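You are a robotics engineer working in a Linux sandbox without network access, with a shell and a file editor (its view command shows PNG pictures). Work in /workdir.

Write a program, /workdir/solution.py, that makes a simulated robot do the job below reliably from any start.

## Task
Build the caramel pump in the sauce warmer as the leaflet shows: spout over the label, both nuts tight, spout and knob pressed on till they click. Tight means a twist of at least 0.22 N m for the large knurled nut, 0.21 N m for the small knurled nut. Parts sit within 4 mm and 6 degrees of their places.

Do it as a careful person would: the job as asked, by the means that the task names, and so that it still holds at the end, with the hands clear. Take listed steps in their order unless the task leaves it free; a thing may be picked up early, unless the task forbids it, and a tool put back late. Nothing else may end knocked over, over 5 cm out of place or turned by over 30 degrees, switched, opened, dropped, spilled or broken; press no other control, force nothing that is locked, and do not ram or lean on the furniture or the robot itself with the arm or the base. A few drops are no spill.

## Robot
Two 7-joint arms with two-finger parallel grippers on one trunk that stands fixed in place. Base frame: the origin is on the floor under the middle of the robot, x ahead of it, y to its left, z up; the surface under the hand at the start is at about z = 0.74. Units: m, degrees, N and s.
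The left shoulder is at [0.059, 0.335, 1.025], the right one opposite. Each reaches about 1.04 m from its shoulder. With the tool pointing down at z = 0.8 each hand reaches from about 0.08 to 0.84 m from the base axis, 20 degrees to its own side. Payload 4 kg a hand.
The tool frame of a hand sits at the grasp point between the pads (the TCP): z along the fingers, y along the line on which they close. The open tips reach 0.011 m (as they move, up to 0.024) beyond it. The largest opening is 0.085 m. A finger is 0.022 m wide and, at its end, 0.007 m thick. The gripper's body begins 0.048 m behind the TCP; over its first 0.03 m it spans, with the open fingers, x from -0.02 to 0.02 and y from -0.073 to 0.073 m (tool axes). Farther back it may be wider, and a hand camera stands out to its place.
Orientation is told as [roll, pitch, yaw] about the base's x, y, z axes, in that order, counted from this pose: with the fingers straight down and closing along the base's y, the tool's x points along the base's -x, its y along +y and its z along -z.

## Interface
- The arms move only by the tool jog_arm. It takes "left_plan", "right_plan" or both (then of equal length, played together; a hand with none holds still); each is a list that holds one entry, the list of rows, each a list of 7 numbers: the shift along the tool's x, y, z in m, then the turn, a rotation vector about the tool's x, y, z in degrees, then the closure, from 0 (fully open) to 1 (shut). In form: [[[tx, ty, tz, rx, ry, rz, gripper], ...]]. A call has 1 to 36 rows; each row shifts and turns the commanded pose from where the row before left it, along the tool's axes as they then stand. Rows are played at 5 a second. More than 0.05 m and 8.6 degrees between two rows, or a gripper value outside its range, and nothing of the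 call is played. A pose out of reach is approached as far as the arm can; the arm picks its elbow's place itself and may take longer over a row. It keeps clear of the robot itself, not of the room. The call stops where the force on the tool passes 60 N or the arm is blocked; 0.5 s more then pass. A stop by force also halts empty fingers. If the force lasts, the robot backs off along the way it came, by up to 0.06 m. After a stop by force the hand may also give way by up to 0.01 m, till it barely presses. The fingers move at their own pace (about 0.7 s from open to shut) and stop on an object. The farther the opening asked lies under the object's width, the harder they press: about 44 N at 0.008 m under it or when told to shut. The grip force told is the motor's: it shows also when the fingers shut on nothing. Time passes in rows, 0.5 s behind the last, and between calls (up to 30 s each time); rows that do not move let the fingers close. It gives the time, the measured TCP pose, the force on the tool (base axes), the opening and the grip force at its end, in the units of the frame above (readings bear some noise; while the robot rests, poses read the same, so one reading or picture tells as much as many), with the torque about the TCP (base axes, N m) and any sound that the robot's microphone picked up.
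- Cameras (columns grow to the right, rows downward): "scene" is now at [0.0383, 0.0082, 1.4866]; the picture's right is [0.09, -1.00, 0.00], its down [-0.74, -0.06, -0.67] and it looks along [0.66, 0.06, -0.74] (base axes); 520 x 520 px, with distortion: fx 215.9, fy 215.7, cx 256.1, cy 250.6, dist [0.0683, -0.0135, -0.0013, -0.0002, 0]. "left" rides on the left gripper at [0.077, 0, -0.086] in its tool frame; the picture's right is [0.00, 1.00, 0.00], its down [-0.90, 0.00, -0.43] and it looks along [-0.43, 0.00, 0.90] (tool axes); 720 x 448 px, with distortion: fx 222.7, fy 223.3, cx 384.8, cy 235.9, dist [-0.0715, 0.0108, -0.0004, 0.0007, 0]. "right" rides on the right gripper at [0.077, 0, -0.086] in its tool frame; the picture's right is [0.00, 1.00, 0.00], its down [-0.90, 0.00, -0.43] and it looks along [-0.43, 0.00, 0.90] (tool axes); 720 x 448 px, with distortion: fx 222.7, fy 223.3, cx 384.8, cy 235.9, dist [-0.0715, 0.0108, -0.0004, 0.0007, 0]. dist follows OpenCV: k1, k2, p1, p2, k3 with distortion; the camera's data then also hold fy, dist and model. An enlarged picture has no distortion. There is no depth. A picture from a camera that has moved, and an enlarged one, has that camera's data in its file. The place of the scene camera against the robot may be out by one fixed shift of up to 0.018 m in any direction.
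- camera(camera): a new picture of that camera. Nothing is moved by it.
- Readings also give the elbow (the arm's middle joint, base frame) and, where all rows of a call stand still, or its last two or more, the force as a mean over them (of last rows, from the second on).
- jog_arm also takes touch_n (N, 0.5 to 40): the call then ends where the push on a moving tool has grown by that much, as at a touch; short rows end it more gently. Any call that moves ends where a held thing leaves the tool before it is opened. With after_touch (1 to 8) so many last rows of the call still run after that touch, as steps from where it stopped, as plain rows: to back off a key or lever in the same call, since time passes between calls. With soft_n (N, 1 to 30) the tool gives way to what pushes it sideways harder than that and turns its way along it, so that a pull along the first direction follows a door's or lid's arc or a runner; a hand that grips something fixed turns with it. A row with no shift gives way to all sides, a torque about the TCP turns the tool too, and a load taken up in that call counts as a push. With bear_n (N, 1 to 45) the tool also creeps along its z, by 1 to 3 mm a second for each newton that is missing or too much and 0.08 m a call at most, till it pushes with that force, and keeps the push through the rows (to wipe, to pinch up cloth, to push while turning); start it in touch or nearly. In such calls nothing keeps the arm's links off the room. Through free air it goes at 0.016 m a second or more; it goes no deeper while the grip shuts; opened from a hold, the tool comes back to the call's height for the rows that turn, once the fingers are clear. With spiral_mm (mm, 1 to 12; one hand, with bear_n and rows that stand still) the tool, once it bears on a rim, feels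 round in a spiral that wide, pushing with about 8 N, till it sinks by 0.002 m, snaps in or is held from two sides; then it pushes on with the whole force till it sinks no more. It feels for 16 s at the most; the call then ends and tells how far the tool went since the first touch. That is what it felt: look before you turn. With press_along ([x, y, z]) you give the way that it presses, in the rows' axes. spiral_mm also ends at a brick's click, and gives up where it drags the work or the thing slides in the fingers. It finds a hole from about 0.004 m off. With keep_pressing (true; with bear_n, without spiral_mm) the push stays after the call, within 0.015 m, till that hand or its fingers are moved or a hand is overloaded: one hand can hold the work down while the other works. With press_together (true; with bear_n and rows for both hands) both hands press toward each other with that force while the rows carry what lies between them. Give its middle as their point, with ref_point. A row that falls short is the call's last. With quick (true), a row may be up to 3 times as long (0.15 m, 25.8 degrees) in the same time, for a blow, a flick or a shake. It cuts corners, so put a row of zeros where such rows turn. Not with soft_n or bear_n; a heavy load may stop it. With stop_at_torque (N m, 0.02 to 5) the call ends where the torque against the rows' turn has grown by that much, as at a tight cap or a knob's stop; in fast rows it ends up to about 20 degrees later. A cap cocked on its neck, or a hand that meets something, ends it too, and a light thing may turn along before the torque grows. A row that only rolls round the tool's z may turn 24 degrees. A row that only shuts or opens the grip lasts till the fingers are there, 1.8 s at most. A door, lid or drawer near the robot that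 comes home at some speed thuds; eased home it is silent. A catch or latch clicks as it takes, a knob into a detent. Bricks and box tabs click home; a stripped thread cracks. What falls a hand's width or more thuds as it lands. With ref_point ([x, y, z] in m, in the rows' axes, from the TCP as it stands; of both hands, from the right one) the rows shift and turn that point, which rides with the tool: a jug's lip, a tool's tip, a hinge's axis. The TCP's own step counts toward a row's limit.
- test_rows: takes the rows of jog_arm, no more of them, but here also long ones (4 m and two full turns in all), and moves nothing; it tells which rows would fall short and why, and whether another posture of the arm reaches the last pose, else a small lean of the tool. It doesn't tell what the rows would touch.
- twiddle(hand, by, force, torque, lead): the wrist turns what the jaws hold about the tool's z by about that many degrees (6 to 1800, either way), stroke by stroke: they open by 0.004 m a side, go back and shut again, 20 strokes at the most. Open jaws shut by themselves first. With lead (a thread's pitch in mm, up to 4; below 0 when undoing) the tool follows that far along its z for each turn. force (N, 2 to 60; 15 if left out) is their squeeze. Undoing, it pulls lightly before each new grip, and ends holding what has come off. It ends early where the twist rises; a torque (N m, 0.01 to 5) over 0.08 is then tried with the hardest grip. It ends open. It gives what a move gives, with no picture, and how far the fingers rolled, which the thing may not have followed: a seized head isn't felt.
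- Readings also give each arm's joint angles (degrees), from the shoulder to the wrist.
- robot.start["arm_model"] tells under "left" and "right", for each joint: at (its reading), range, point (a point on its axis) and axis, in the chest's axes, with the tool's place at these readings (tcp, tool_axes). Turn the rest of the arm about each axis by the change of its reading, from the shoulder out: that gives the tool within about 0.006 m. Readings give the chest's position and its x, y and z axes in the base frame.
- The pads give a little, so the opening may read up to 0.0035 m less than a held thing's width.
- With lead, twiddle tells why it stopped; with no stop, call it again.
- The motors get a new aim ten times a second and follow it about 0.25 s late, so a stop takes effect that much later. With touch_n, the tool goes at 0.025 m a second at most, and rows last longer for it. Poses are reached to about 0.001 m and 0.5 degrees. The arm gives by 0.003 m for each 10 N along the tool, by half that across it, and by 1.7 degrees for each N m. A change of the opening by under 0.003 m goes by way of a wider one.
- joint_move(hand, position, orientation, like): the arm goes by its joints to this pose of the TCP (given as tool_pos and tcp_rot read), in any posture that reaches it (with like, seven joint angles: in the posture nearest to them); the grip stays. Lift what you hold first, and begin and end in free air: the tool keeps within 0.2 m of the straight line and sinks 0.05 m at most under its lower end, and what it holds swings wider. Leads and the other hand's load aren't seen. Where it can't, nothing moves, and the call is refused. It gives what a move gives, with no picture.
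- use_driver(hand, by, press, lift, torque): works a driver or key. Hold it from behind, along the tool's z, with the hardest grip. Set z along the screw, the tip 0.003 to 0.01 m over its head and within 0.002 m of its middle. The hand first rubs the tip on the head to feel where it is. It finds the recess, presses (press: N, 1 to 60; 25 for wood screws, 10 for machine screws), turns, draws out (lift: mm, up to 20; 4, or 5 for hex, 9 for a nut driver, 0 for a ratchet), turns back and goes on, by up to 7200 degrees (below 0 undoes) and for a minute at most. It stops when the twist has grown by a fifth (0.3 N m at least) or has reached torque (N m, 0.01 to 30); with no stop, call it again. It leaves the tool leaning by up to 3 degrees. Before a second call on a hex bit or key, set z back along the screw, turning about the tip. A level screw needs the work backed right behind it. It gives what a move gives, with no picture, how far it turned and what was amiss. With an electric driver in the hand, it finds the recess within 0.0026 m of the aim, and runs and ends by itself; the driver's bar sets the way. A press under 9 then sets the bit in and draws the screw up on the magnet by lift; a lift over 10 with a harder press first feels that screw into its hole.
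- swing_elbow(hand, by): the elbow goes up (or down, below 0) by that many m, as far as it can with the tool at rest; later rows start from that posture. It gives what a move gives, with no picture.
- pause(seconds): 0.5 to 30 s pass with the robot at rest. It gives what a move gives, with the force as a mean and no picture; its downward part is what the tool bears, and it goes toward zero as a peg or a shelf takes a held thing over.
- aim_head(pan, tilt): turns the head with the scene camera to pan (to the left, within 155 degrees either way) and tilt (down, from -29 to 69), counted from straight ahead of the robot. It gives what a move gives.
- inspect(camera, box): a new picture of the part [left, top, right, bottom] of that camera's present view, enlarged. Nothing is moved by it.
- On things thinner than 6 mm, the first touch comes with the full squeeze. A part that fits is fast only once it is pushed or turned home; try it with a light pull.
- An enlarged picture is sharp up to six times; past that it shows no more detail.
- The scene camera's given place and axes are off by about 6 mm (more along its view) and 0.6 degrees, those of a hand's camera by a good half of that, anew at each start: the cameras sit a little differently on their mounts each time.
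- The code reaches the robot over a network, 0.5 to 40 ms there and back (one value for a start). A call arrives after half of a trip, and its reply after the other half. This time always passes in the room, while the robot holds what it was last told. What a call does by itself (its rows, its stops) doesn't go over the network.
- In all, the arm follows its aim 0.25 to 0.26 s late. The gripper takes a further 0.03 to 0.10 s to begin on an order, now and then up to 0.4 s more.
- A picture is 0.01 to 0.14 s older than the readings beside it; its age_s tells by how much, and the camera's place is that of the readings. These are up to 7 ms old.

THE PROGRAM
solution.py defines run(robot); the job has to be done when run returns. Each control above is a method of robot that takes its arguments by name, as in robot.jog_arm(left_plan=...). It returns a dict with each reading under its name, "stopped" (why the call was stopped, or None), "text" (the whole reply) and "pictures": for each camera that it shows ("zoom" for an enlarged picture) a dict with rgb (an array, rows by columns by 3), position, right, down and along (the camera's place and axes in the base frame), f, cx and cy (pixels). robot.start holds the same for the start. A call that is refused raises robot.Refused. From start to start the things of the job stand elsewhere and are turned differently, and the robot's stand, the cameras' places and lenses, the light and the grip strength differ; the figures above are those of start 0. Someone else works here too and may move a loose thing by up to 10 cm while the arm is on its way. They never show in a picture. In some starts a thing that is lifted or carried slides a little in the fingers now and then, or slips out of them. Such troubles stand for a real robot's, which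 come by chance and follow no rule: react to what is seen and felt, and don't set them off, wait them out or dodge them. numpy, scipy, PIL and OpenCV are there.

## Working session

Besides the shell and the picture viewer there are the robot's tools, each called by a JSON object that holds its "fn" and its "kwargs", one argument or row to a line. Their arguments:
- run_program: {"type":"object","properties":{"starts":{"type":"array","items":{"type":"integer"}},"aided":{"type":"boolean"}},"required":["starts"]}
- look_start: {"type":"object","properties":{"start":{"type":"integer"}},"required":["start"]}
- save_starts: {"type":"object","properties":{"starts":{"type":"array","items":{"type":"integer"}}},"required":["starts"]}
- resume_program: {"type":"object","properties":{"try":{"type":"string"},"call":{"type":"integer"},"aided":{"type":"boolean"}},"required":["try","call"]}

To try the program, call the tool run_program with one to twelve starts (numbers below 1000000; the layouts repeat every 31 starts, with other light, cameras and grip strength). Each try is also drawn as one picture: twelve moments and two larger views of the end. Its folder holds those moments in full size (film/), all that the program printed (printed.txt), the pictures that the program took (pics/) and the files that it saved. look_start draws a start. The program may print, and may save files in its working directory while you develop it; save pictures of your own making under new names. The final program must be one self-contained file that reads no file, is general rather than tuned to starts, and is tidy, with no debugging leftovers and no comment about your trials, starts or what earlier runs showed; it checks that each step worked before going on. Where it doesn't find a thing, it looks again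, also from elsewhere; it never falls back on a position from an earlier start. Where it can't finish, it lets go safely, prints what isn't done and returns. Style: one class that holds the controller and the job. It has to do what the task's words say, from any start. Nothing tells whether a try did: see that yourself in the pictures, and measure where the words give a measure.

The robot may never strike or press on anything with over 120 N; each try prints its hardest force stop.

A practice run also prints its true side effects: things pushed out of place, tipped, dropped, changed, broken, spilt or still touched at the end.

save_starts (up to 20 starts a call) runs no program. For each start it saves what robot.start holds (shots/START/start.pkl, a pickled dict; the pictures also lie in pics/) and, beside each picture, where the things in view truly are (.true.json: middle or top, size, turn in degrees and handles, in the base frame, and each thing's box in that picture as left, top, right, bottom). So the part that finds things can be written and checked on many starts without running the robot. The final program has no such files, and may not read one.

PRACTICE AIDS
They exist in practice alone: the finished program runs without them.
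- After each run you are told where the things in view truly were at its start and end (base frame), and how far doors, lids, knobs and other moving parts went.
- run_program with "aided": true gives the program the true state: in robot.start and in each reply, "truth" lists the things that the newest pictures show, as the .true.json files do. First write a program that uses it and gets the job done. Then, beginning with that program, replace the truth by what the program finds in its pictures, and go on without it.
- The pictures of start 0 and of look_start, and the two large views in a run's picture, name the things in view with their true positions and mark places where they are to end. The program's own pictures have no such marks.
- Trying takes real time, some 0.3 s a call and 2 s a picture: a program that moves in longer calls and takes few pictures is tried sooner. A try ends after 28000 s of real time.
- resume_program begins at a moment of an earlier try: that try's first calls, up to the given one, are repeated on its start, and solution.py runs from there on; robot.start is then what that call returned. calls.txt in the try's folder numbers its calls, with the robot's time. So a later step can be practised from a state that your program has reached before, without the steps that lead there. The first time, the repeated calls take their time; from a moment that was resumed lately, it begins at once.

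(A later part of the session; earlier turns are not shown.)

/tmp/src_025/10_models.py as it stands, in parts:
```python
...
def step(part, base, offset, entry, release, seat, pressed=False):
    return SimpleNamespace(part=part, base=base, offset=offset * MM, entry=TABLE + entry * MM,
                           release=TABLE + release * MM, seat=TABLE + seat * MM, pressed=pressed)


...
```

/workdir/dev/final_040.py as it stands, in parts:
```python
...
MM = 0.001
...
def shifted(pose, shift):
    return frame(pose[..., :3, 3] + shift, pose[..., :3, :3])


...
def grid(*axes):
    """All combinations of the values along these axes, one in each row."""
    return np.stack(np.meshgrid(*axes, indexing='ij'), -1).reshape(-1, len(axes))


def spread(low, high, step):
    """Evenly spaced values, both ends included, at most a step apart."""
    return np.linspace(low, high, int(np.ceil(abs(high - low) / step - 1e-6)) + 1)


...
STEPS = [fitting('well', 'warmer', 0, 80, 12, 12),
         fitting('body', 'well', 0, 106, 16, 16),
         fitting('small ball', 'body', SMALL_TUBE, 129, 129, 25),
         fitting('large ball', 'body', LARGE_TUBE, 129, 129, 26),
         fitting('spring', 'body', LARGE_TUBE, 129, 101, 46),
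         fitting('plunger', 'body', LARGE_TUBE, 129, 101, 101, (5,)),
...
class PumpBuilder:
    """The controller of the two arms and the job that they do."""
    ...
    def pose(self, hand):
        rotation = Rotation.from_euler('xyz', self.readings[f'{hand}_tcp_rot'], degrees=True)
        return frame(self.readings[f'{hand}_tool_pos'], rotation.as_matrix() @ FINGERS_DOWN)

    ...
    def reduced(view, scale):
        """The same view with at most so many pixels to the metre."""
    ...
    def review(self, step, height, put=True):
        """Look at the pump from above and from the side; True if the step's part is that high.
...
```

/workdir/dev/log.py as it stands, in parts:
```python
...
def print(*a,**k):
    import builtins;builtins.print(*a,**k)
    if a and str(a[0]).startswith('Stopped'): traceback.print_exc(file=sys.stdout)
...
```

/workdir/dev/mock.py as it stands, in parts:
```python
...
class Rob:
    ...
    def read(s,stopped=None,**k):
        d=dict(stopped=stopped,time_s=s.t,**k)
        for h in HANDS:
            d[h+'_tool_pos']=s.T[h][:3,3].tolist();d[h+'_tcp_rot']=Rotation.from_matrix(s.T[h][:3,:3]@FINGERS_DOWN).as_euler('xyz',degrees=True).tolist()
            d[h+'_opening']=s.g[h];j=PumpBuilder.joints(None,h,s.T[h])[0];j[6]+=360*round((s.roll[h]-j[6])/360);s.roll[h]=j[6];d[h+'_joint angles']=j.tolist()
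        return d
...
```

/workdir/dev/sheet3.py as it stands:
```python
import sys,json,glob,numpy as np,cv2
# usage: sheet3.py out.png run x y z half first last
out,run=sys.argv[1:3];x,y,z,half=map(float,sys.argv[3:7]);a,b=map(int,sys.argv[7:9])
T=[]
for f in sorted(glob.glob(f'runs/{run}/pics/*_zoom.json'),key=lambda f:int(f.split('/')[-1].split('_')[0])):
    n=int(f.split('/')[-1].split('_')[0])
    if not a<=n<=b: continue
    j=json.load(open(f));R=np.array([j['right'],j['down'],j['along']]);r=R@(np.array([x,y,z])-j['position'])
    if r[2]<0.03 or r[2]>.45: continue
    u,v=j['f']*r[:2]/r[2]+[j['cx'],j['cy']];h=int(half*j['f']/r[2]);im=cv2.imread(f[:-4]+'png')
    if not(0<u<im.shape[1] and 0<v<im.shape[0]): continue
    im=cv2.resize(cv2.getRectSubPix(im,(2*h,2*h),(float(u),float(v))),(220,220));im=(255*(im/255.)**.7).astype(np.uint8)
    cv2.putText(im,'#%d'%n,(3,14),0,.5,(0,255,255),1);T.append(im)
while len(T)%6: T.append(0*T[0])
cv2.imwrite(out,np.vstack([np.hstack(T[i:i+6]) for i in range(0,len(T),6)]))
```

```bash
cd /workdir; f=$(grep -l "def review" src/*.py); python - "$f" <<'E'
import sys
f=sys.argv[1];s=open(f).read()
a="""        else:
            play = 1.2, 1.2, 0.1, 0.1, 0.1, 2
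"""
b="""        else:
            if step.base == 'plunger':
                sway = spread(-6, 6, 1.5) * MM
                starts = shifted(seat, grid(sway, sway, [0]))
                seat = starts[self.rate(thing, starts, views[:1]).argmax()]
            play = 1.2, 1.2, 0.1, 0.1, 0.1, 2
"""
assert s.count(a)==1
s=s.replace(a,b)
a='''        A part that was not put there but may have fallen in has to show more plainly."""'''
b='''        A part on the rod sways with it, and is first found from above.  A part that was not put
        there but may have fallen in has to show more plainly."""'''
assert s.count(a)==1
open(f,'w').write(s.replace(a,b))
E
cat src/*.py > dev/cand.py; python dev/z1.py dev/cand.py | sed -n '/direct/,$p'
cat > dev/z3.py <<'E'
import glob,pickle,numpy as np,sys,collections,cv2,importlib.util
from types import SimpleNamespace as NS
from multiprocessing import Pool
def load(p):
    spec=importlib.util.spec_from_file_location('S',p);S=importlib.util.module_from_spec(spec);spec.loader.exec_module(S);return S
M=[load('dev/final_040.py'),load('dev/cand.py')]
rd={f'{h}_{k}':v for h in('left','right') for k,v in dict(tool_pos=[0,0,3],tcp_rot=[0,0,0],opening=.085).items()};rd['pictures']=dict(left={},right={})
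C=[S.PumpBuilder(NS(start=rd)) for S in M]
def one(f):
    h=open(f,'rb');G=collections.defaultdict(list);out=[]
    while 1:
        try: d=pickle.load(h)
        except Exception: break
        if 'review' in d['tag'] and 10<=len(d['built'])<=12: G[len(d['built'])].append(d)
    rng=np.random.default_rng(len(f))
    for k,ds in G.items():
        ds=ds[-2:];d=ds[0]
        for case in('as is','off4.5','next absent'):
            if case=='next absent' and k==12: continue
            a=rng.uniform(0,6.3)+hash(f)%7;res=[]
            for S,c in zip(M,C):
                for n,p in d['poses'].items(): c.things[n].pose=None if p is None else p.copy()
                c.mount_error=dict(d['mount_error']);c.cast=d['cast'];c.built=list(d['built'])
                vs=[]
                for e in ds:
                    v=NS(**e['view']);v.sharp=cv2.imdecode(e['png'],1);v=c.reduced(v,9e9);v.of_pump=True;vs.append(v)
                c.pump_views=lambda *a:vs
                def rate(t,p,*a,c=c,S=S):
                    r=S.PumpBuilder.rate(c,t,p,*a)
                    if len(p)==4: c.r=r
                    return r
                c.rate=rate;st=S.STEPS[k]
                if case=='off4.5': c.things['plunger'].pose[:2,3]+=.0045*np.array([np.cos(a),np.sin(a)])
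                ok=c.review(st,st.seat)
                if case=='next absent':
                    c.built.append(st.part);st=S.STEPS[k+1];ok=c.review(st,st.seat,False)
                res.append((ok,c.r[0]))
            out.append((st.part,case,res))
    return out
if __name__=='__main__':
    fs=sorted(glob.glob('runs/03[0-5]*/views.pk'))[-26:];A=collections.defaultdict(list)
    for o in Pool(2).map(one,fs):
        for p,case,res in o: A[p,case].append(res)
    for k,v in sorted(A.items()):
        v=np.array(v,float);print(k,len(v),*[f'| {n}: accepted {v[:,i,0].sum():.0f} rating {v[:,i,1].min():.2f}-{v[:,i,1].max():.2f}' for i,n in enumerate(('old','new'))])
E
OMP_NUM_THREADS=1 timeout 240 python dev/z3.py
```

```text
direct
[0. 0.]   first collar True [85. 68. 58. 52.] tip [-0.4 -0.3] foot [-0.  0.] rod rating [32.3]
[ 0.  -3.1]   first collar True [85. 69. 59. 52.] tip [-0.4 -0.5] foot [-0.1  0.5] rod rating [32.6]
[0.  3.1]   first collar True [84. 68. 59. 52.] tip [-0.4  0.8] foot [ 0.  -0.4] rod rating [31.6]
[3.1 0. ]   first collar True [87. 69. 59. 52.] tip [0.5 0.1] foot [-0.9  0. ] rod rating [31.6]
[-3.1  0. ]   first collar True [85. 69. 59. 52.] tip [-0.5 -0.3] foot [0.3 0. ] rod rating [32.1]
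[-3.1  2.3]   first collar True [85. 69. 58. 51.] tip [-0.6  1.5] foot [ 0.5 -0.2] rod rating [31.1]
[ 0.  -4.6]   first collar True [86. 68. 59. 49.] tip [-0.6 -5.1] foot [-0.1 -0. ] rod rating [12.7]
[0.  4.6]   first collar True [84. 67. 57. 51.] tip [-0.2  3. ] foot [-0.  -0.3] rod rating [26.9]
[4.6 0. ]   first collar True [87. 68. 58. 51.] tip [ 4. -1.] foot [-0.3 -0.1] rod rating [12.8]
[-4.6  0. ]   first collar True [82. 67. 57. 49.] tip [-3.2  0.2] foot [-0.1 -0. ] rod rating [16.4]
('first collar', 'as is') 17 | old: accepted 17 rating 0.82-0.89 | new: accepted 17 rating 0.82-0.89
('first collar', 'off4.5') 17 | old: accepted 3 rating 0.24-0.82 | new: accepted 17 rating 0.73-0.89
('knob', 'as is') 17 | old: accepted 17 rating 0.54-0.85 | new: accepted 17 rating 0.54-0.86
('knob', 'next absent') 17 | old: accepted 0 rating 0.00-0.01 | new: accepted 0 rating 0.00-0.01
('knob', 'off4.5') 17 | old: accepted 16 rating 0.26-0.86 | new: accepted 17 rating 0.52-0.87
('second collar', 'as is') 17 | old: accepted 17 rating 0.82-0.86 | new: accepted 17 rating 0.82-0.86
('second collar', 'next absent') 17 | old: accepted 0 rating 0.43-0.55 | new: accepted 0 rating 0.47-0.57
('second collar', 'off4.5') 17 | old: accepted 2 rating 0.27-0.81 | new: accepted 17 rating 0.79-0.85
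```

```bash
cd /workdir; cat src/*.py > solution.py; awk 'length>100' solution.py; cp solution.py dev/final_043.py; diff dev/final_040.py solution.py; python dev/sheet.py v/s042b.png 042_start349:0.659:-0.009; python dev/sheet3.py v/s042c.png 042_start352 0.687 -0.06 0.82 0.04 185 260
```

```text
1912c1912,1913
<         A part that was not put there but may have fallen in has to show more plainly."""
---
>         A part on the rod sways with it, and is first found from above.  A part that was not put
>         there but may have fallen in has to show more plainly."""
1924a1926,1929
>             if step.base == 'plunger':
>                 sway = spread(-6, 6, 1.5) * MM
>                 starts = shifted(seat, grid(sway, sway, [0]))
>                 seat = starts[self.rate(thing, starts, views[:1]).argmax()]
```

{"fn": "run_program", "kwargs": {
  "starts": [353,380,381,382,383,384,385,386,387,388,389,390]
}}

```text
start 353: the program ran to its end; ended at 259 s after 120 calls; force stops 0; side effects: none; picture: runs/043_start353/film.png
truly, at the start (base frame, m): sauce well middle [0.439, 0.171, 0.787], turned -140.0 degrees; pump body middle [0.684, 0.209, 0.796], turned 6.0 degrees; large valve ball middle [0.45, 0.051, 0.749], turned -127.0 degrees; small valve ball middle [0.608, -0.07, 0.746], turned -153.0 degrees; pump spring middle [0.508, -0.122, 0.775], turned -128.0 degrees; pump plunger middle [0.423, -0.138, 0.784], turned -9.0 degrees; pump cover middle [0.528, 0.327, 0.745], turned 86.0 degrees; portion collar middle [0.784, -0.083, 0.746], turned -49.0 degrees; portion collar middle [0.661, -0.156, 0.746], turned -132.0 degrees; large knurled nut middle [0.641, -0.087, 0.749], turned 61.0 degrees; small knurled nut middle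 [0.519, -0.046, 0.749], turned -167.0 degrees; pump spout middle [0.458, -0.455, 0.749], turned 24.0 degrees; brown pump knob middle [0.754, -0.344, 0.752], turned -177.0 degrees; drying board middle [0.536, -0.226, 0.753], turned -90.0 degrees
truly, at the end (base frame, m): sauce well middle [0.61, 0.041, 0.799], turned -90.0 degrees; pump body middle [0.726, 0.184, 0.795], turned -3.0 degrees; large valve ball middle [0.45, 0.051, 0.749], turned -127.0 degrees; small valve ball middle [0.608, -0.07, 0.746], turned -153.0 degrees; pump spring middle [0.508, -0.122, 0.775], turned -128.0 degrees; pump plunger middle [0.423, -0.138, 0.784], turned -9.0 degrees; pump cover middle [0.528, 0.327, 0.745], turned 86.0 degrees; portion collar middle [0.784, -0.083, 0.746], turned -49.0 degrees; portion collar middle [0.661, -0.156, 0.746], turned -132.0 degrees; large knurled nut middle [0.641, -0.087, 0.749], turned 61.0 degrees; small knurled nut middle [0.519, -0.046, 0.749], turned -167.0 degrees; pump spout middle [0.458, -0.455, 0.749], turned 24.0 degrees; brown pump knob middle [0.754, -0.344, 0.752], turned -177.0 degrees
The body slipped out of the fingers.
The body cannot be taken where it lies.
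Stopped: no hand gets at the body. Not done: body, small ball, large ball, spring, plunger, cover, small nut, large nut, spout, first collar, second collar, knob.

start 380: the program ran to its end; ended at 1063 s after 503 calls; force stops 0; side effects: none; picture: runs/043_start380/film.png
truly, at the start (base frame, m): sauce well middle [0.766, 0.148, 0.787], turned -180.0 degrees; pump body middle [0.461, 0.141, 0.796], turned 110.0 degrees; large valve ball middle [0.479, 0.06, 0.749], turned -29.0 degrees; small valve ball middle [0.62, -0.129, 0.746], turned -167.0 degrees; pump spring middle [0.429, -0.381, 0.752], turned -87.0 degrees; pump plunger middle [0.645, -0.207, 0.784], turned 15.0 degrees; pump cover middle [0.617, 0.276, 0.745], turned 52.0 degrees; portion collar middle [0.702, -0.29, 0.746], turned 71.0 degrees; portion collar middle [0.715, -0.171, 0.746], turned 167.0 degrees; large knurled nut middle [0.57, -0.169, 0.749], turned 97.0 degrees; small knurled nut middle [0.879, -0.115, 0.749], turned -73.0 degrees; pump spout middle [0.431, -0.184, 0.752], turned 3.0 degrees; brown pump knob middle [0.662, -0.351, 0.752], turned 55.0 degrees; drying board middle [0.485, -0.275, 0.753], turned -87.0 degrees
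truly, at the end (base frame, m): sauce well middle [0.659, -0.01, 0.799], turned -90.0 degrees; pump body middle [0.658, -0.01, 0.812], turned -89.0 degrees; large valve ball middle [0.687, -0.009, 0.775], turned -120.0 degrees; pump spring middle [0.686, -0.01, 0.813], turned -58.0 degrees; pump plunger middle [0.686, -0.01, 0.885], turned 30.0 degrees; pump cover middle [0.658, -0.01, 0.852], turned -90.0 degrees; portion collar middle [0.686, -0.01, 0.893], turned 86.0 degrees; portion collar middle [0.686, -0.01, 0.881], turned -150.0 degrees; large knurled nut middle [0.686, -0.01, 0.866], turned 113.0 degrees; small knurled nut middle [0.622, -0.01, 0.866], turned -41.0 degrees; pump spout middle [0.583, -0.011, 0.888], turned -90.0 degrees; brown pump knob middle [0.686, -0.01, 0.93], turned 91.0 degrees
The cover slipped out of the fingers.
The pump is built.

start 381: the program ran to its end; ended at 937 s after 437 calls; force stops 0; side effects: none; picture: runs/043_start381/film.png
truly, at the start (base frame, m): sauce well middle [0.38, -0.149, 0.787], turned 136.0 degrees; pump body middle [0.626, 0.102, 0.796], turned -135.0 degrees; large valve ball middle [0.461, -0.249, 0.749], turned 60.0 degrees; small valve ball middle [0.353, -0.544, 0.746], turned -41.0 degrees; pump spring middle [0.627, -0.313, 0.767], turned -175.0 degrees; pump plunger middle [0.762, -0.176, 0.784], turned 89.0 degrees; pump cover middle [0.437, 0.173, 0.745], turned 55.0 degrees; portion collar middle [0.766, -0.391, 0.746], turned -31.0 degrees; portion collar middle [0.735, -0.438, 0.746], turned -86.0 degrees; large knurled nut middle [0.709, -0.308, 0.749], turned -99.0 degrees; small knurled nut middle [0.445, -0.309, 0.749], turned 96.0 degrees; pump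 spout middle [0.603, -0.406, 0.749], turned 125.0 degrees; brown pump knob middle [0.82, -0.484, 0.752], turned 50.0 degrees; drying board middle [0.525, -0.425, 0.753], turned -90.0 degrees
truly, at the end (base frame, m): sauce well middle [0.61, -0.16, 0.799], turned 89.0 degrees; pump body middle [0.609, -0.159, 0.812], turned -91.0 degrees; large valve ball middle [0.637, -0.159, 0.775], turned 107.0 degrees; small valve ball middle [0.573, -0.157, 0.772], turned 7.0 degrees; pump spring middle [0.638, -0.16, 0.813], turned 178.0 degrees; pump plunger middle [0.638, -0.16, 0.885], turned 103.0 degrees; pump cover middle [0.608, -0.159, 0.852], turned -90.0 degrees; portion collar middle [0.637, -0.16, 0.881], turned -15.0 degrees; portion collar middle [0.637, -0.16, 0.893], turned -14.0 degrees; large knurled nut middle [0.637, -0.16, 0.866], turned -105.0 degrees; small knurled nut middle [0.573, -0.158, 0.866], turned 79.0 degrees; pump spout middle [0.534, -0.158, 0.888], turned -90.0 degrees; brown pump knob middle [0.638, -0.16, 0.93], turned 81.0 degrees; red tape gun middle [0.418, 0.795, 0.769], turned -70.0 degrees; drying board middle [0.525, -0.425, 0.753], turned -90.0 degrees; shipping label middle [0.605, 0.85, 0.815], turned -90.0 degrees
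The pump is built.

start 382: the program ran to its end; ended at 962 s after 457 calls; force stops 0; side effects: none; picture: runs/043_start382/film.png
truly, at the start (base frame, m): sauce well middle [0.6, 0.053, 0.787], turned -106.0 degrees; pump body middle [0.429, 0.098, 0.796], turned -97.0 degrees; large valve ball middle [0.674, -0.266, 0.749], turned 139.0 degrees; small valve ball middle [0.516, -0.113, 0.746], turned 36.0 degrees; pump spring middle [0.45, -0.381, 0.767], turned -126.0 degrees; pump plunger middle [0.456, -0.262, 0.784], turned 13.0 degrees; pump cover middle [0.578, 0.315, 0.745], turned 44.0 degrees; portion collar middle [0.791, -0.498, 0.746], turned -158.0 degrees; portion collar middle [0.838, -0.244, 0.746], turned -112.0 degrees; large knurled nut middle [0.73, -0.488, 0.749], turned -164.0 degrees; small knurled nut middle [0.926, -0.221, 0.749], turned -152.0 degrees; pump spout middle [0.756, -0.271, 0.749], turned 170.0 degrees; brown pump knob middle [0.661, -0.351, 0.752], turned -99.0 degrees; drying board middle [0.575, -0.375, 0.753], turned -90.0 degrees
truly, at the end (base frame, m): sauce well middle [0.66, -0.11, 0.799], turned -91.0 degrees; pump body middle [0.66, -0.11, 0.812], turned -92.0 degrees; large valve ball middle [0.688, -0.111, 0.775], turned 150.0 degrees; small valve ball middle [0.624, -0.109, 0.772], turned 63.0 degrees; pump spring middle [0.687, -0.111, 0.813], turned -112.0 degrees; pump plunger middle [0.689, -0.111, 0.885], turned 72.0 degrees; pump cover middle [0.659, -0.11, 0.852], turned -91.0 degrees; portion collar middle [0.689, -0.111, 0.881], turned -85.0 degrees; portion collar middle [0.688, -0.111, 0.893], turned -50.0 degrees; large knurled nut middle [0.688, -0.111,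 0.866], turned -151.0 degrees; small knurled nut middle [0.624, -0.109, 0.866], turned 177.0 degrees; pump spout middle [0.585, -0.109, 0.888], turned -90.0 degrees; brown pump knob middle [0.689, -0.111, 0.93], turned -84.0 degrees; red tape gun middle [0.467, 0.845, 0.769], turned -70.0 degrees; drying board middle [0.575, -0.375, 0.753], turned -90.0 degrees
The pump is built.

start 383: the program ran to its end; ended at 1139 s after 548 calls; force stops 0; side effects: none; picture: runs/043_start383/film.png
truly, at the start (base frame, m): sauce well middle [0.6, 0.065, 0.787], turned 99.0 degrees; pump body middle [0.541, 0.188, 0.796], turned 13.0 degrees; large valve ball middle [0.799, -0.44, 0.749], turned 163.0 degrees; small valve ball middle [0.451, -0.034, 0.746], turned 123.0 degrees; pump spring middle [0.833, -0.233, 0.767], turned 127.0 degrees; pump plunger middle [0.667, -0.361, 0.784], turned -140.0 degrees; pump cover middle [0.515, 0.357, 0.745], turned -96.0 degrees; portion collar middle [0.578, -0.155, 0.746], turned -60.0 degrees; portion collar middle [0.487, -0.401, 0.746], turned -159.0 degrees; large knurled nut middle [0.431, -0.26, 0.749], turned 124.0 degrees; small knurled nut middle [0.679, -0.432, 0.749], turned 117.0 degrees; pump spout middle [0.848, -0.389, 0.749], turned -59.0 degrees; brown pump knob middle [0.732, -0.231, 0.752], turned 94.0 degrees; drying board middle [0.575, -0.325, 0.753], turned -90.0 degrees; leaflet middle [0.851, 0.273, 0.873], turned -86.0 degrees
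truly, at the end (base frame, m): sauce well middle [0.661, -0.06, 0.799], turned 89.0 degrees; pump body middle [0.661, -0.06, 0.812], turned -92.0 degrees; large valve ball middle [0.689, -0.061, 0.775], turned -66.0 degrees; small valve ball middle [0.626, -0.058, 0.772], turned 117.0 degrees; pump spring middle [0.69, -0.06, 0.813], turned 158.0 degrees; pump plunger middle [0.69, -0.061, 0.885], turned -110.0 degrees; pump cover middle [0.661, -0.059, 0.852], turned -92.0 degrees; portion collar middle [0.689, -0.061, 0.881], turned -121.0 degrees; portion collar middle [0.69, -0.061, 0.893], turned -165.0 degrees; large knurled nut middle [0.689, -0.061, 0.866], turned -175.0 degrees; small knurled nut middle [0.625, -0.059, 0.866], turned 144.0 degrees; pump spout middle [0.586, -0.059, 0.888], turned -89.0 degrees; brown pump knob middle [0.69, -0.061, 0.93], turned 108.0 degrees; red tape gun middle [0.468, 0.894, 0.769], turned -70.0 degrees; drying board middle [0.575, -0.325, 0.753], turned -90.0 degrees
The small nut is no longer seen where it was.
The small nut slipped out of the fingers.
The large nut slipped out of the fingers.
The pump is built.

start 384: the program ran to its end; ended at 988 s after 437 calls; force stops 0; side effects: none; picture: runs/043_start384/film.png
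truly, at the start (base frame, m): sauce well middle [0.439, 0.171, 0.787], turned -140.0 degrees; pump body middle [0.684, 0.209, 0.796], turned 6.0 degrees; large valve ball middle [0.45, 0.051, 0.749], turned -127.0 degrees; small valve ball middle [0.608, -0.07, 0.746], turned -153.0 degrees; pump spring middle [0.508, -0.122, 0.775], turned -128.0 degrees; pump plunger middle [0.423, -0.138, 0.784], turned -9.0 degrees; pump cover middle [0.528, 0.327, 0.745], turned 86.0 degrees; portion collar middle [0.784, -0.083, 0.746], turned -49.0 degrees; portion collar middle [0.661, -0.156, 0.746], turned -132.0 degrees; large knurled nut middle [0.641, -0.087, 0.749], turned 61.0 degrees; small knurled nut middle [0.519, -0.046, 0.749], turned -167.0 degrees; pump spout middle [0.458, -0.455, 0.749], turned 24.0 degrees; brown pump knob middle [0.754, -0.344, 0.752], turned -177.0 degrees; drying board middle [0.536, -0.226, 0.753], turned -90.0 degrees
truly, at the end (base frame, m): sauce well middle [0.609, 0.04, 0.799], turned -91.0 degrees; pump body middle [0.609, 0.041, 0.812], turned -91.0 degrees; large valve ball middle [0.636, 0.041, 0.775], turned 128.0 degrees; pump spring middle [0.637, 0.041, 0.813], turned -150.0 degrees; pump plunger middle [0.637, 0.041, 0.885], turned -54.0 degrees; pump cover middle [0.61, 0.041, 0.852], turned -91.0 degrees; portion collar middle [0.637, 0.041, 0.893], turned -22.0 degrees; portion collar middle [0.637, 0.04, 0.881], turned -125.0 degrees; large knurled nut middle [0.637, 0.04, 0.866], turned 86.0 degrees; small knurled nut middle [0.573, 0.041, 0.866], turned -135.0 degrees; pump spout middle [0.533, 0.041, 0.888], turned -89.0 degrees; brown pump knob middle [0.637, 0.041, 0.93], turned -138.0 degrees
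The cover slipped out of the fingers.
The cover slipped out of the fingers.
The pump is built.

start 385: the program ran to its end; ended at 1022 s after 468 calls; force stops 0; side effects: none; picture: runs/043_start385/film.png
truly, at the start (base frame, m): sauce well middle [0.636, 0.261, 0.787], turned 89.0 degrees; pump body middle [0.462, 0.196, 0.796], turned -158.0 degrees; large valve ball middle [0.475, 0.002, 0.749], turned -122.0 degrees; small valve ball middle [0.589, -0.273, 0.746], turned 162.0 degrees; pump spring middle [0.57, -0.022, 0.767], turned -65.0 degrees; pump plunger middle [0.48, -0.163, 0.792], turned -95.0 degrees; pump cover middle [0.56, 0.465, 0.745], turned -143.0 degrees; portion collar middle [0.531, 0.06, 0.746], turned -67.0 degrees; portion collar middle [0.45, 0.021, 0.746], turned 89.0 degrees; large knurled nut middle [0.793, -0.07, 0.749], turned -13.0 degrees; small knurled nut middle [0.782, 0.044, 0.749], turned 56.0 degrees; pump spout middle [0.869, -0.224, 0.749], turned 34.0 degrees; brown pump knob middle [0.706, 0.026, 0.752], turned 123.0 degrees; drying board middle [0.462, -0.147, 0.753], turned -80.0 degrees; leaflet middle [0.855, 0.357, 0.873], turned -95.0 degrees
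truly, at the end (base frame, m): sauce well middle [0.61, 0.14, 0.799], turned 89.0 degrees; pump body middle [0.609, 0.14, 0.812], turned -92.0 degrees; large valve ball middle [0.637, 0.139, 0.775], turned -81.0 degrees; small valve ball middle [0.573, 0.142, 0.772], turned -101.0 degrees; pump spring middle [0.637, 0.139, 0.813], turned -65.0 degrees; pump plunger middle [0.636, 0.14, 0.885], turned -67.0 degrees; pump cover middle [0.608, 0.14, 0.852], turned -91.0 degrees; portion collar middle [0.636, 0.139, 0.893], turned -63.0 degrees; portion collar middle [0.637, 0.14, 0.881], turned 162.0 degrees; large knurled nut middle [0.637, 0.139, 0.866], turned 6.0 degrees; small knurled nut middle [0.573, 0.141, 0.866], turned 43.0 degrees; pump spout middle [0.533, 0.141, 0.888], turned -89.0 degrees; brown pump knob middle [0.636, 0.14, 0.93], turned 166.0 degrees; green pop mould middle [0.567, -0.805, 0.79], turned -90.0 degrees; orange pop mould middle [0.567, -0.865, 0.79], turned -90.0 degrees; pink pop mould middle [0.653, -0.805, 0.79], turned -90.0 degrees
The pump is built.

start 386: the program ran to its end; ended at 1101 s after 518 calls; force stops 0; side effects: none; picture: runs/043_start386/film.png
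truly, at the start (base frame, m): sauce well middle [0.394, -0.076, 0.787], turned -118.0 degrees; pump body middle [0.665, 0.231, 0.796], turned 166.0 degrees; large valve ball middle [0.657, -0.069, 0.761], turned 60.0 degrees; small valve ball middle [0.589, -0.231, 0.746], turned -99.0 degrees; pump spring middle [0.816, -0.297, 0.767], turned -176.0 degrees; pump plunger middle [0.789, -0.218, 0.784], turned -174.0 degrees; pump cover middle [0.487, 0.367, 0.745], turned -50.0 degrees; portion collar middle [0.429, -0.228, 0.746], turned -82.0 degrees; portion collar middle [0.753, -0.408, 0.746], turned -132.0 degrees; large knurled nut middle [0.859, -0.095, 0.749], turned -150.0 degrees; small knurled nut middle [0.593, -0.529, 0.749], turned -34.0 degrees; pump spout middle [0.692, -0.204, 0.749], turned -148.0 degrees; brown pump knob middle [0.641, -0.372, 0.752], turned 34.0 degrees; drying board middle [0.525, -0.325, 0.753], turned -90.0 degrees
truly, at the end (base frame, m): sauce well middle [0.609, -0.059, 0.799], turned -90.0 degrees; pump body middle [0.609, -0.058, 0.812], turned -90.0 degrees; large valve ball middle [0.636, -0.057, 0.775], turned -97.0 degrees; small valve ball middle [0.573, -0.057, 0.772], turned -95.0 degrees; pump spring middle [0.637, -0.057, 0.813], turned -149.0 degrees; pump plunger middle [0.637, -0.058, 0.885], turned -158.0 degrees; pump cover middle [0.609, -0.058, 0.852], turned -90.0 degrees; portion collar middle [0.637, -0.057, 0.881], turned -59.0 degrees; portion collar middle [0.637, -0.057, 0.893], turned -115.0 degrees; large knurled nut middle [0.637, -0.058, 0.866], turned -144.0 degrees; small knurled nut middle [0.573, -0.058, 0.866], turned -33.0 degrees; pump spout middle [0.533, -0.058, 0.888], turned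 -89.0 degrees; brown pump knob middle [0.637, -0.058, 0.93], turned 67.0 degrees; red tape gun middle [0.417, 0.895, 0.769], turned -70.0 degrees; drying board middle [0.525, -0.325, 0.753], turned -90.0 degrees
The large ball cannot be taken where it lies.
The body slipped out of the fingers.
The pump is built.

start 387: the program ran to its end; ended at 1000 s after 463 calls; force stops 0; side effects: none; picture: runs/043_start387/film.png
truly, at the start (base frame, m): sauce well middle [0.457, 0.215, 0.787], turned 42.0 degrees; pump body middle [0.644, 0.184, 0.796], turned -85.0 degrees; large valve ball middle [0.695, 0.122, 0.749], turned -118.0 degrees; small valve ball middle [0.833, -0.368, 0.746], turned 12.0 degrees; pump spring middle [0.722, -0.059, 0.767], turned 133.0 degrees; pump plunger middle [0.708, -0.278, 0.784], turned 93.0 degrees; pump cover middle [0.593, 0.394, 0.745], turned 138.0 degrees; portion collar middle [0.764, -0.285, 0.746], turned -95.0 degrees; portion collar middle [0.601, -0.281, 0.746], turned -10.0 degrees; large knurled nut middle [0.465, -0.008, 0.749], turned -100.0 degrees; small knurled nut middle [0.8, -0.071, 0.749], turned 137.0 degrees; pump spout middle [0.473, -0.288, 0.751], turned 178.0 degrees; brown pump knob middle [0.705, -0.207, 0.752], turned 144.0 degrees; drying board middle [0.424, -0.201, 0.753], turned -94.0 degrees
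truly, at the end (base frame, m): sauce well middle [0.61, 0.04, 0.799], turned 90.0 degrees; pump body middle [0.61, 0.04, 0.812], turned -89.0 degrees; large valve ball middle [0.638, 0.041, 0.775], turned 141.0 degrees; pump plunger middle [0.638, 0.04, 0.885], turned 120.0 degrees; pump cover middle [0.611, 0.039, 0.852], turned -89.0 degrees; portion collar middle [0.638, 0.04, 0.893], turned -49.0 degrees; portion collar middle [0.638, 0.04, 0.881], turned 22.0 degrees; large knurled nut middle [0.638, 0.04, 0.866], turned -132.0 degrees; small knurled nut middle [0.574, 0.039, 0.866], turned 153.0 degrees; pump spout middle [0.534, 0.039, 0.888], turned -90.0 degrees; brown pump knob middle [0.638, 0.04, 0.93], turned 161.0 degrees
The pump is built.

start 388: the program ran to its end; ended at 998 s after 476 calls; force stops 0; side effects: none; picture: runs/043_start388/film.png
truly, at the start (base frame, m): sauce well middle [0.475, 0.1, 0.787], turned -73.0 degrees; pump body middle [0.655, 0.12, 0.796], turned -107.0 degrees; large valve ball middle [0.449, -0.113, 0.749], turned -91.0 degrees; pump spring middle [0.598, -0.425, 0.767], turned -107.0 degrees; pump plunger middle [0.542, -0.511, 0.784], turned -34.0 degrees; pump cover middle [0.522, 0.392, 0.745], turned 162.0 degrees; portion collar middle [0.731, -0.155, 0.746], turned 154.0 degrees; portion collar middle [0.729, 0.013, 0.746], turned 91.0 degrees; large knurled nut middle [0.354, -0.095, 0.749], turned 123.0 degrees; small knurled nut middle [0.418, -0.102, 0.749], turned 105.0 degrees; pump spout middle [0.753, -0.331, 0.749], turned 100.0 degrees; brown pump knob middle [0.616, -0.358, 0.752], turned 8.0 degrees; drying board middle [0.525, -0.325, 0.753], turned -90.0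 degrees; leaflet middle [0.882, 0.15, 0.873], turned -89.0 degrees
truly, at the end (base frame, m): sauce well middle [0.61, -0.06, 0.799], turned -91.0 degrees; pump body middle [0.61, -0.059, 0.812], turned -92.0 degrees; large valve ball middle [0.638, -0.06, 0.775], turned -160.0 degrees; pump spring middle [0.638, -0.06, 0.813], turned -77.0 degrees; pump plunger middle [0.638, -0.06, 0.885], turned 8.0 degrees; pump cover middle [0.61, -0.06, 0.852], turned -92.0 degrees; portion collar middle [0.638, -0.06, 0.881], turned -146.0 degrees; portion collar middle [0.638, -0.06, 0.893], turned 154.0 degrees; large knurled nut middle [0.638, -0.06, 0.866], turned 89.0 degrees; small knurled nut middle [0.574, -0.058, 0.866], turned 89.0 degrees; pump spout middle [0.534, -0.059, 0.888], turned -90.0 degrees; brown pump knob middle [0.638, -0.06, 0.93], turned 39.0 degrees; red tape gun middle [0.417, 0.895, 0.769], turned -70.0 degrees; drying board middle [0.525, -0.325, 0.753], turned -90.0 degrees
The pump is built.

start 389: the program ran to its end; ended at 1042 s after 512 calls; force stops 0; side effects: none; picture: runs/043_start389/film.png
truly, at the start (base frame, m): sauce well middle [0.668, 0.076, 0.787], turned -18.0 degrees; pump body middle [0.615, 0.228, 0.796], turned 98.0 degrees; large valve ball middle [0.783, -0.303, 0.749], turned 96.0 degrees; pump spring middle [0.641, -0.287, 0.767], turned -8.0 degrees; pump plunger middle [0.694, -0.256, 0.784], turned 150.0 degrees; pump cover middle [0.408, 0.003, 0.745], turned -62.0 degrees; portion collar middle [0.756, -0.2, 0.746], turned 162.0 degrees; portion collar middle [0.832, -0.326, 0.746], turned 157.0 degrees; large knurled nut middle [0.492, -0.186, 0.749], turned 90.0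 degrees; small knurled nut middle [0.388, -0.154, 0.749], turned 69.0 degrees; pump spout middle [0.657, -0.585, 0.749], turned 112.0 degrees; brown pump knob middle [0.848, -0.42, 0.752], turned 88.0 degrees; drying board middle [0.525, -0.375, 0.753], turned -90.0 degrees
truly, at the end (base frame, m): sauce well middle [0.611, -0.11, 0.799], turned -91.0 degrees; pump body middle [0.611, -0.109, 0.812], turned -91.0 degrees; large valve ball middle [0.639, -0.11, 0.775], turned 77.0 degrees; pump spring middle [0.64, -0.109, 0.813], turned 15.0 degrees; pump plunger middle [0.638, -0.11, 0.885], turned 152.0 degrees; pump cover middle [0.611, -0.109, 0.852], turned -91.0 degrees; portion collar middle [0.639, -0.11, 0.881], turned -104.0 degrees; portion collar middle [0.639, -0.11, 0.893], turned 180.0 degrees; large knurled nut middle [0.639, -0.11, 0.866], turned -73.0 degrees; small knurled nut middle [0.575, -0.108, 0.866], turned -22.0 degrees; pump spout middle [0.535, -0.108, 0.888], turned -91.0 degrees; brown pump knob middle [0.637, -0.111, 0.93], turned 103.0 degrees; red tape gun middle [0.417, 0.845, 0.769], turned -70.0 degrees; drying board middle [0.525, -0.375, 0.753], turned -90.0 degrees
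The first collar did not go in.
The second collar slipped out of the fingers.
The pump is built.

start 390: the program ran to its end; ended at 958 s after 456 calls; force stops 0; side effects: none; picture: runs/043_start390/film.png
truly, at the start (base frame, m): sauce well middle [0.538, 0.155, 0.787], turned -93.0 degrees; pump body middle [0.701, 0.213, 0.796], turned -64.0 degrees; large valve ball middle [0.526, 0.08, 0.749], turned 99.0 degrees; small valve ball middle [0.447, 0.01, 0.746], turned 156.0 degrees; pump spring middle [0.487, -0.438, 0.767], turned 13.0 degrees; pump plunger middle [0.456, -0.145, 0.784], turned 176.0 degrees; pump cover middle [0.5, 0.286, 0.745], turned 29.0 degrees; portion collar middle [0.69, -0.414, 0.746], turned 89.0 degrees; portion collar middle [0.703, -0.215, 0.746], turned 146.0 degrees; large knurled nut middle [0.467, -0.303, 0.749], turned 9.0 degrees; small knurled nut middle [0.873, -0.299, 0.749], turned -50.0 degrees; pump spout middle [0.741, -0.436, 0.749], turned 122.0 degrees; brown pump knob middle [0.786, -0.183, 0.752], turned 97.0 degrees; drying board middle [0.575, -0.275, 0.753], turned -90.0 degrees
truly, at the end (base frame, m): sauce well middle [0.66, -0.01, 0.799], turned -90.0 degrees; pump body middle [0.661, -0.011, 0.812], turned -89.0 degrees; large valve ball middle [0.689, -0.011, 0.775], turned 70.0 degrees; small valve ball middle [0.625, -0.012, 0.772], turned 176.0 degrees; pump spring middle [0.689, -0.011, 0.813], turned 27.0 degrees; pump plunger middle [0.69, -0.011, 0.885], turned -138.0 degrees; pump cover middle [0.662, -0.011, 0.852], turned -89.0 degrees; portion collar middle [0.69, -0.011, 0.893], turned 125.0 degrees; portion collar middle [0.689, -0.011, 0.881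], turned 136.0 degrees; large knurled nut middle [0.689, -0.01, 0.866], turned 109.0 degrees; small knurled nut middle [0.625, -0.011, 0.866], turned -29.0 degrees; pump spout middle [0.585, -0.011, 0.888], turned -90.0 degrees; brown pump knob middle [0.69, -0.011, 0.93], turned 109.0 degrees
The pump is built.
```

```bash
cd /workdir; python dev/sheet3.py v/s043a.png 043_start353 0.726 0.184 0.795 0.13 110 200; python dev/sheet.py v/s043.png 043_start380:0.658:-0.01 043_start384:0.609:0.041 043_start387:0.61:0.04 043_start388:0.61:-0.059 043_start389:0.611:-0.109 042_start349:0.659:-0.009; python dev/sheet3.py v/s043c.png 043_start387 0.638 0.04 0.82 0.04 185 260; python -c "
import cv2,numpy as np
I=[cv2.imread('v/'+n) for n in('s043.png','s043c.png','s042c.png')];I[1]=I[1][:220];I[2]=I[2][:220]
cv2.imwrite('v/s043.png',np.vstack([cv2.resize(i,(1140,i.shape[0]*1140//i.shape[1])) for i in I]))"; sed -n 1481,1690p solution.py; grep -n "'body'" -B8 -A6 solution.py | sed -n 1,40p
```

```text
    def strain(self, hand, poses):
        """How awkward these tool poses are for an arm; infinite out of its reach."""
        joints, within = self.joints(hand, poses)
        swivel, shoulder, _, elbow, twist, bend, roll = np.moveaxis(joints, -1, 0)
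        cost = ((np.maximum(35 - elbow, 0) / 15) ** 2 + (roll / 130) ** 4
                + (np.maximum(bend - 95, 0) / 15) ** 2 + (twist / 100) ** 2
                + (np.maximum(swivel - 35, 0) / 20) ** 2 + (np.maximum(12 - shoulder, 0) / 10) ** 2
                + (np.maximum(28 - self.least_bend(joints), 0) / 10) ** 2)
        return np.where(within, cost, np.inf)

    def misgiving(self, hand, poses):
        """A cost for tool poses that are like those in which this hand has just failed."""
        return sum(5 * (norm(poses[:, :3, 3] - failed[:3, 3]) < 0.012)
                   * (dot(poses[:, :3, :3], failed[:3, :3]).min(-1) > 0.95)
                   for failed_hand, failed in self.failed_grasps if failed_hand == hand)

    def stop(self, thing, choices, pose, rise, reach=None):
        """A pose where a thing is taken or left: the tool's poses for all its turns and grasps
        there, and their cost for each hand as far as the arm and the bare table decide it."""
        tools = pose @ thing.turns[:, None] @ choices.poses
        lowest = np.einsum('kgi,gni->kgn', tools[..., 2, :3], choices.corners).min(-1)
        possible = (tools[..., 2, 3] + lowest > TABLE + 0.9 * MM) & (tools[..., 2, 2] < 0.2)
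        tool = tools[possible]
        approach = np.broadcast_to(choices.approaches, possible.shape)[possible]
        needed = [tool, shifted(tool, rise * Z), shifted(backed(tool, approach), 0.025 * Z)]
        needed += [reach(tool)] if reach else []
        costs = np.full((2, *possible.shape), np.inf)
        for cost, hand in zip(costs, HANDS):
            cost[possible] = np.max([self.strain(hand, poses) for poses in needed], 0)
            cost[possible] += (between(tool[:, :3, 2], -Z) / 28) ** 2
            cost[possible] += self.misgiving(hand, tool)
        square = thing.name not in STOOD_FIRST or pose[2, 2] > 0.99
        return SimpleNamespace(pose=pose, tools=tools, costs=costs, square=square, checked=False)

    def lies_square(self, thing):
        """Whether a thing can be taken so that it is known well enough how it sits in the hand."""
        on_its_side = abs(thing.pose[2, 2]) < 0.5
        return not (self.leans(thing, thing.pose) or on_its_side and self.propped(thing))

    def check_room(self, stop, choices, maps):
        """Add to a stop's costs for what stands in the hand's way there."""
        stop.checked = True
        turns, grips = np.nonzero(np.isfinite(stop.costs).any(0))
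        for opening in np.unique(choices.openings[grips]):
            chosen = np.flatnonzero(choices.openings[grips] == opening)
            width = choices.grasps[grips[chosen[0]]].site.width
            fingers = np.vstack([self.finger_points(opening), self.finger_points(width)[::3]])
            fingers, palm = np.float32(fingers), np.float32(self.hand_points)
            for part in np.array_split(chosen, len(chosen) // 300 + 1):
                tools, way = stop.tools[turns[part], grips[part]], choices.approaches[grips[part]]
                tools = np.float32([backed(tools, share * way) for share in (0, 0.4, 1)])
                tips = self.clearance(maps, place(tools, fingers)).min(1) < 0.8 * MM
                hand = self.clearance(maps, place(tools[::2], palm)).min(1) < 2 * MM
                cost = [12, 8, 3, 1] @ tips[1:] + [12, 8, 3] @ hand[2:]
                stop.costs[:, turns[part], grips[part]] += np.where(tips[0] | hand[1], np.inf, cost)

    def room_maps(self, thing):
        """Height maps of all else, from one that lets the fingers brush by to a roomy one."""
        maps = [self.height_map(margin * MM, [thing.name]) for margin in (0, 1, 3, 7)]
        return np.array([cv2.erode(maps[0], np.ones((3, 3))), *maps])

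    def free_spots(self, thing):
        """Bare places on the table: near the thing, between the arms and before each arm."""
        bare = self.height_map(0, [thing.name])[::10, ::10] < TABLE + MM
        spots = MAP_CORNER + 0.01 * np.argwhere(bare)
        room = distance_transform_edt(bare)[bare] * 0.01
        room = np.minimum(room, self.inside_table(spots) + 0.02) - 0.5 * thing.size
        cramped = (room < 0.025) - 3 * np.minimum(room, 0.075)
        wishes = (thing.pose[:2, 3], (0.38, 0), (0.48, 0.25), (0.48, -0.25))
        return [spots[np.argmin(norm(spots - wish) + cramped)] for wish in wishes]

    @staticmethod
    def choices(thing):
        """A thing's grasps as arrays, with the corners of the hand that may come lowest in each."""
        if thing.choices is None:
            found = grasps(thing)
            openings = np.array([grasp.site.opening for grasp in found])
            corners = {}
            for spot in thing.sites:
                solids = finger_solids(spot.opening) + finger_solids(spot.width)[::5]
                corners[spot.opening] = np.vstack([surface(solid, 1)
                                                   for solid in solids + HAND_SOLIDS[::3]])
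            thing.choices = SimpleNamespace(
                grasps=found, openings=openings,
                corners=np.array([corners[opening] for opening in openings]),
                poses=np.array([grasp.pose for grasp in found]),
                costs=np.array([grasp.cost for grasp in found]),
                approaches=np.array([grasp.approach for grasp in found]),
                firm=np.array([grasp.site.hold == 'firm' for grasp in found]))
        return thing.choices

    @staticmethod
    def unsteadiness(thing, choices):
        """The cost of putting a part in with each grasp: it takes a firm hold and, for the body,
        whose foot hangs far under the pads and has little play, an upright hand if possible."""
        slants = between(choices.poses[:, :3, 2], -Z) * (thing.name == 'body')
        return np.where(choices.firm, (slants / 6) ** 2, np.inf)

    def plan(self, thing, goal=None, rise=0.0):
        """The next move that brings a thing to the goal, or else to a bare place: straight there
        if a grasp suits both ends, or first to the table to be taken anew; None if none does."""
        choices = self.choices(thing)
        maps = self.room_maps(thing)
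        stops = [self.stop(thing, choices, thing.pose, 0.05)]
        if goal is not None:
            stops.append(self.stop(thing, choices, goal, rise))
            stops[1].costs += self.unsteadiness(thing, choices)
            stops[0].square &= self.lies_square(thing)
        first_relay = len(stops)
        while True:
            ends = np.full(len(stops), np.inf)
            ends[1:2 if goal is not None else None] = 0
            costs = np.array([stop.costs.min(1) for stop in stops])
            costs[first_relay:] += np.array([2 * norm(stop.pose[:2, 3] - thing.pose[:2, 3])
                                             for stop in stops[first_relay:]]).reshape(-1, 1, 1)
            values, switch = ends, np.array([[0.7 * (hand != self.active)] for hand in HANDS])
            firsts = [0 if stop.square or goal is None else first_relay for stop in stops]
            for _ in range(5):
                arrivals = costs + values[:, None, None]
                onward = {first: arrivals[first:].min(0, initial=np.inf) for first in {*firsts}}
                totals = costs + [onward[first] for first in firsts] + choices.costs + RELAY_COST
                values = np.minimum(ends, totals.min((1, 2)))
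            totals[0] += switch
            path, moves = [0], []
            while np.isfinite(values[0]) and ends[path[-1]] and len(path) < 6:
                moves.append(np.unravel_index(totals[path[-1]].argmin(), totals.shape[1:]))
                first = firsts[path[-1]]
                path.append(first + arrivals[first:, moves[-1][0], moves[-1][1]].argmin())
            unchecked = [stops[index] for index in path if not stops[index].checked]
            for stop in unchecked:
                self.check_room(stop, choices, maps)
            if unchecked:
                continue
            if len(stops) > first_relay or values[0] < 3 * RELAY_COST:
                break
            for spot in self.free_spots(thing):
                for rest in thing.rests:
                    sweep = 360 / (thing.symmetry if abs(rest[2, 2]) > 0.99 else 1)
                    poses = spun(grid(spot[:1], spot[1:], [TABLE], np.arange(0, sweep, 45))) @ rest
                    stops += [self.stop(thing, choices, pose, 0.05) for pose in poses]
        if not moves:
            return None
        hand, index = moves[0]
        take, leave = (thing.turns[stops[i].costs[hand, :, index].argmin()] @ choices.poses[index]
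                       for i in path[:2])
        return SimpleNamespace(hand=HANDS[hand], grasp=choices.grasps[index], take=take,
                               leave=leave, end=stops[path[1]].pose, final=not ends[path[1]])

    def ways_out(self, thing):
        """Short shifts along which a thing is free to slide, those to more room and reach first."""
        ways = 0.04 * turn(np.arange(0, 360, 30)[:, None] * Z) @ X
        points = place(thing.pose, thing.points) + 2 * MM * Z
        stages = np.multiply.outer((0, 0.3, 0.6, 1), ways)
        room = distance_to(self.obstacles(thing), points + stages[:, :, None])
        inside, ends = (room == 0).sum(2), points.mean(0) + ways
        merit = (np.minimum(room[-1], 0.05).mean(1) + np.minimum(self.inside_table(ends), 0.08)
                 - np.maximum(norm(np.abs(ends[:, :2]) - SHOULDER[:2]), 0.65))
        return [ways[index] for index in np.argsort(-merit)
                if inside[:, index].max() == inside[0, index]]

    def touches(self, thing):
        """Tool poses with the fingertips on top of a thing, their costs, and the opening: shut,
        but for a ball, which is cradled between the tips."""
        centre = centre_of(thing, thing.pose)
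        hulls = [place(thing.pose, hull) for hull in thing.hulls]
        tops = np.array([[*hull.mean(0)[:2], hull[:, 2].max()] for hull in hulls])
        slopes = (-45, -34, -26, -18, -9, 0, 9, 18, 26, 34, 45)
        central = np.argsort(norm(tops - centre))[:2]
        trials = grid(slopes, slopes, range(0, 360, 30), (-1, 0, 1), central)
        leans, yaws, edges = trials[:, :3] * [1, 1, 0], trials[:, 2:3], trials[:, 3:4]
        tops = tops[trials[:, 4]]
        axes = turn(leans) @ turn(yaws * Z) @ FINGERS_DOWN
        costs = norm(leans) / 20 + 100 * norm(tops - centre)
        if thing.name in BALLS:
            contacts = (fingertip(0) + 0.33 * thing.size) * Z + 6 * MM * edges * X
            tools = frame(centre, axes) @ frame(-contacts)
            return tools, costs + np.abs(edges[:, 0]), 0.75 * thing.size
        corners = np.clip(7 * axes[:, 2], -1, 1) * [9.5 * MM, 6.5 * MM, 0]
        contacts = fingertip(0) * Z + edges * corners
        return frame(tops, axes) @ frame(-contacts), costs + 2 * edges[:, 0], 0

    def plan_drag(self, thing):
        """A hand, its opening, and its poses from the top of a thing along a way out; it keeps its
        lean or rights itself as it goes."""
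        tools, costs, opening = self.touches(thing)
        outer = np.float32(np.vstack([self.hand_points, self.finger_points(opening)]))
        maps = self.room_maps(thing)[:4]
        heights = np.maximum(maps[0], self.height_map(0) - 2 * MM) if opening == 0 else maps[0]
        free = np.concatenate([self.clearance(heights, place(part, outer)) > 0
                               for part in np.array_split(np.float32(tools), 10)])
        free &= np.isfinite([self.strain(hand, tools) for hand in HANDS]).any(0)
        kept = np.flatnonzero(free)[np.argsort(costs[free])[:300]]
        tools, costs = tools[kept], costs[kept]
        tips, upright = backed(tools, -fingertip(opening))[:, :3, 3], swing(tools[:, :3, 2], -Z)
        ways = self.ways_out(thing) if len(kept) else ()
        for length, way, righting in product((1, 0.5), ways, (0, 0.8)):
            paths = np.array([frame(tips + share * way, turn(share * righting * upright))
                              @ frame(-tips) @ tools for share in np.linspace(0, length, 5)])
            tight = self.clearance(maps, place(paths, outer)).min(1) < MM
            needed = np.vstack([paths, shifted(paths[:1], 0.04 * Z)])
            totals = np.array([self.strain(hand, needed).max(0) + self.misgiving(hand, tools)
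                               for hand in HANDS])
            totals += costs + np.where(tight[0], np.inf, [12, 8, 3] @ tight[1:])
            if np.isfinite(totals.min()):
                side, index = np.unravel_index(totals.argmin(), totals.shape)
                return HANDS[side], opening, paths[:, index]
        raise RuntimeError(f'no hand gets at the {thing.name}')

    # ---------------------------------------------------------------------------- handling

32-TABLE = 0.74
33-MAP_CORNER, MAP_CELLS = np.array([0.1, -0.9]), (1100, 1700)
34-WORK_AREA = np.array([[0.27, -0.76], [1.03, 0.62]])
35-
36-# Things that others may lie on, parts that are hard to see, and those that are stood up first.
37-SUPPORTS = ('warmer', 'drying board', 'cover', 'well', 'first collar', 'second collar')
38-BALLS = ('large ball', 'small ball')
39-SLENDER = ('spout', 'plunger', 'spring')
40:STOOD_FIRST = ('well', 'body', 'small nut', 'large nut', 'knob')
41-
42-# The scale of the search and the pixels across a thing at its coarsest, the grades of a sighting,
43-# the play (mm and degrees) of a thing that lies askew, and what the planner charges for each move.
44-PIXELS_PER_METRE, COARSE_PIXELS = 1500, 55
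45-PLAIN, SURE, LIKELY, FAINT = 0.67, 0.55, 0.38, 0.15
46-ANY_PLAY = 2, 2, 1.5, 3, 3, 3
--
397-              mouth=(border(63.9, 26.9, 94, 8), border(45, 12, 94))),
398-        model('cover',
399-              [box((-65, 65), (-28, 28), (0, 10), 'black'), post(17.4, -0.1, 10.1, x=28),
400-               post(11.5, -0.1, 10.1, x=-36)],
401-              [border(65, 28, 10), border(65, 28, 0), ring(17.4, 10, 28), ring(11.5, 10, -36)],
402-              ((-7, 0, 5), 'black'),
403-              sites=[site((x, 0, 5), 56, (3.5, 2, 0), cost=cost)
404-                     for x, cost in ((-8, 0), (-14, 1), (4, 1))]),
405:        model('body',
406-              [box((-61, 61), (-24, 24), (0, 10), 'steel'),
407-               post(15.5, 10, 113, 'mirror', 28), post(20, 87, 91, x=28), post(17, 91, 110, x=28),
408-               post(9.7, 10, 113, 'mirror', -36), post(14.5, 87, 91, x=-36),
409-               post(11, 91, 110, x=-36)],
410-              [border(61, 24, 10, 7), border(61, 24, 0, 7),
411-               ring(15.5, 113, 28), ring(13.7, 113, 28), ring(9.7, 113, -36), ring(8.3, 113, -36),
--
462-    return SimpleNamespace(part=part, base=base, offset=offset * MM, entry=TABLE + entry * MM,
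463-                           release=TABLE + release * MM, seat=TABLE + seat * MM, pushes=pushes,
464-                           pressed=pressed)
465-
466-
467-# The leaflet: each part, what it goes on and how far along that, the heights of its foot over
468-# the table where it enters, where it is let go and where it ends, and the pushes (N) it may get.
469-STEPS = [fitting('well', 'warmer', 0, 80, 12, 12),
```

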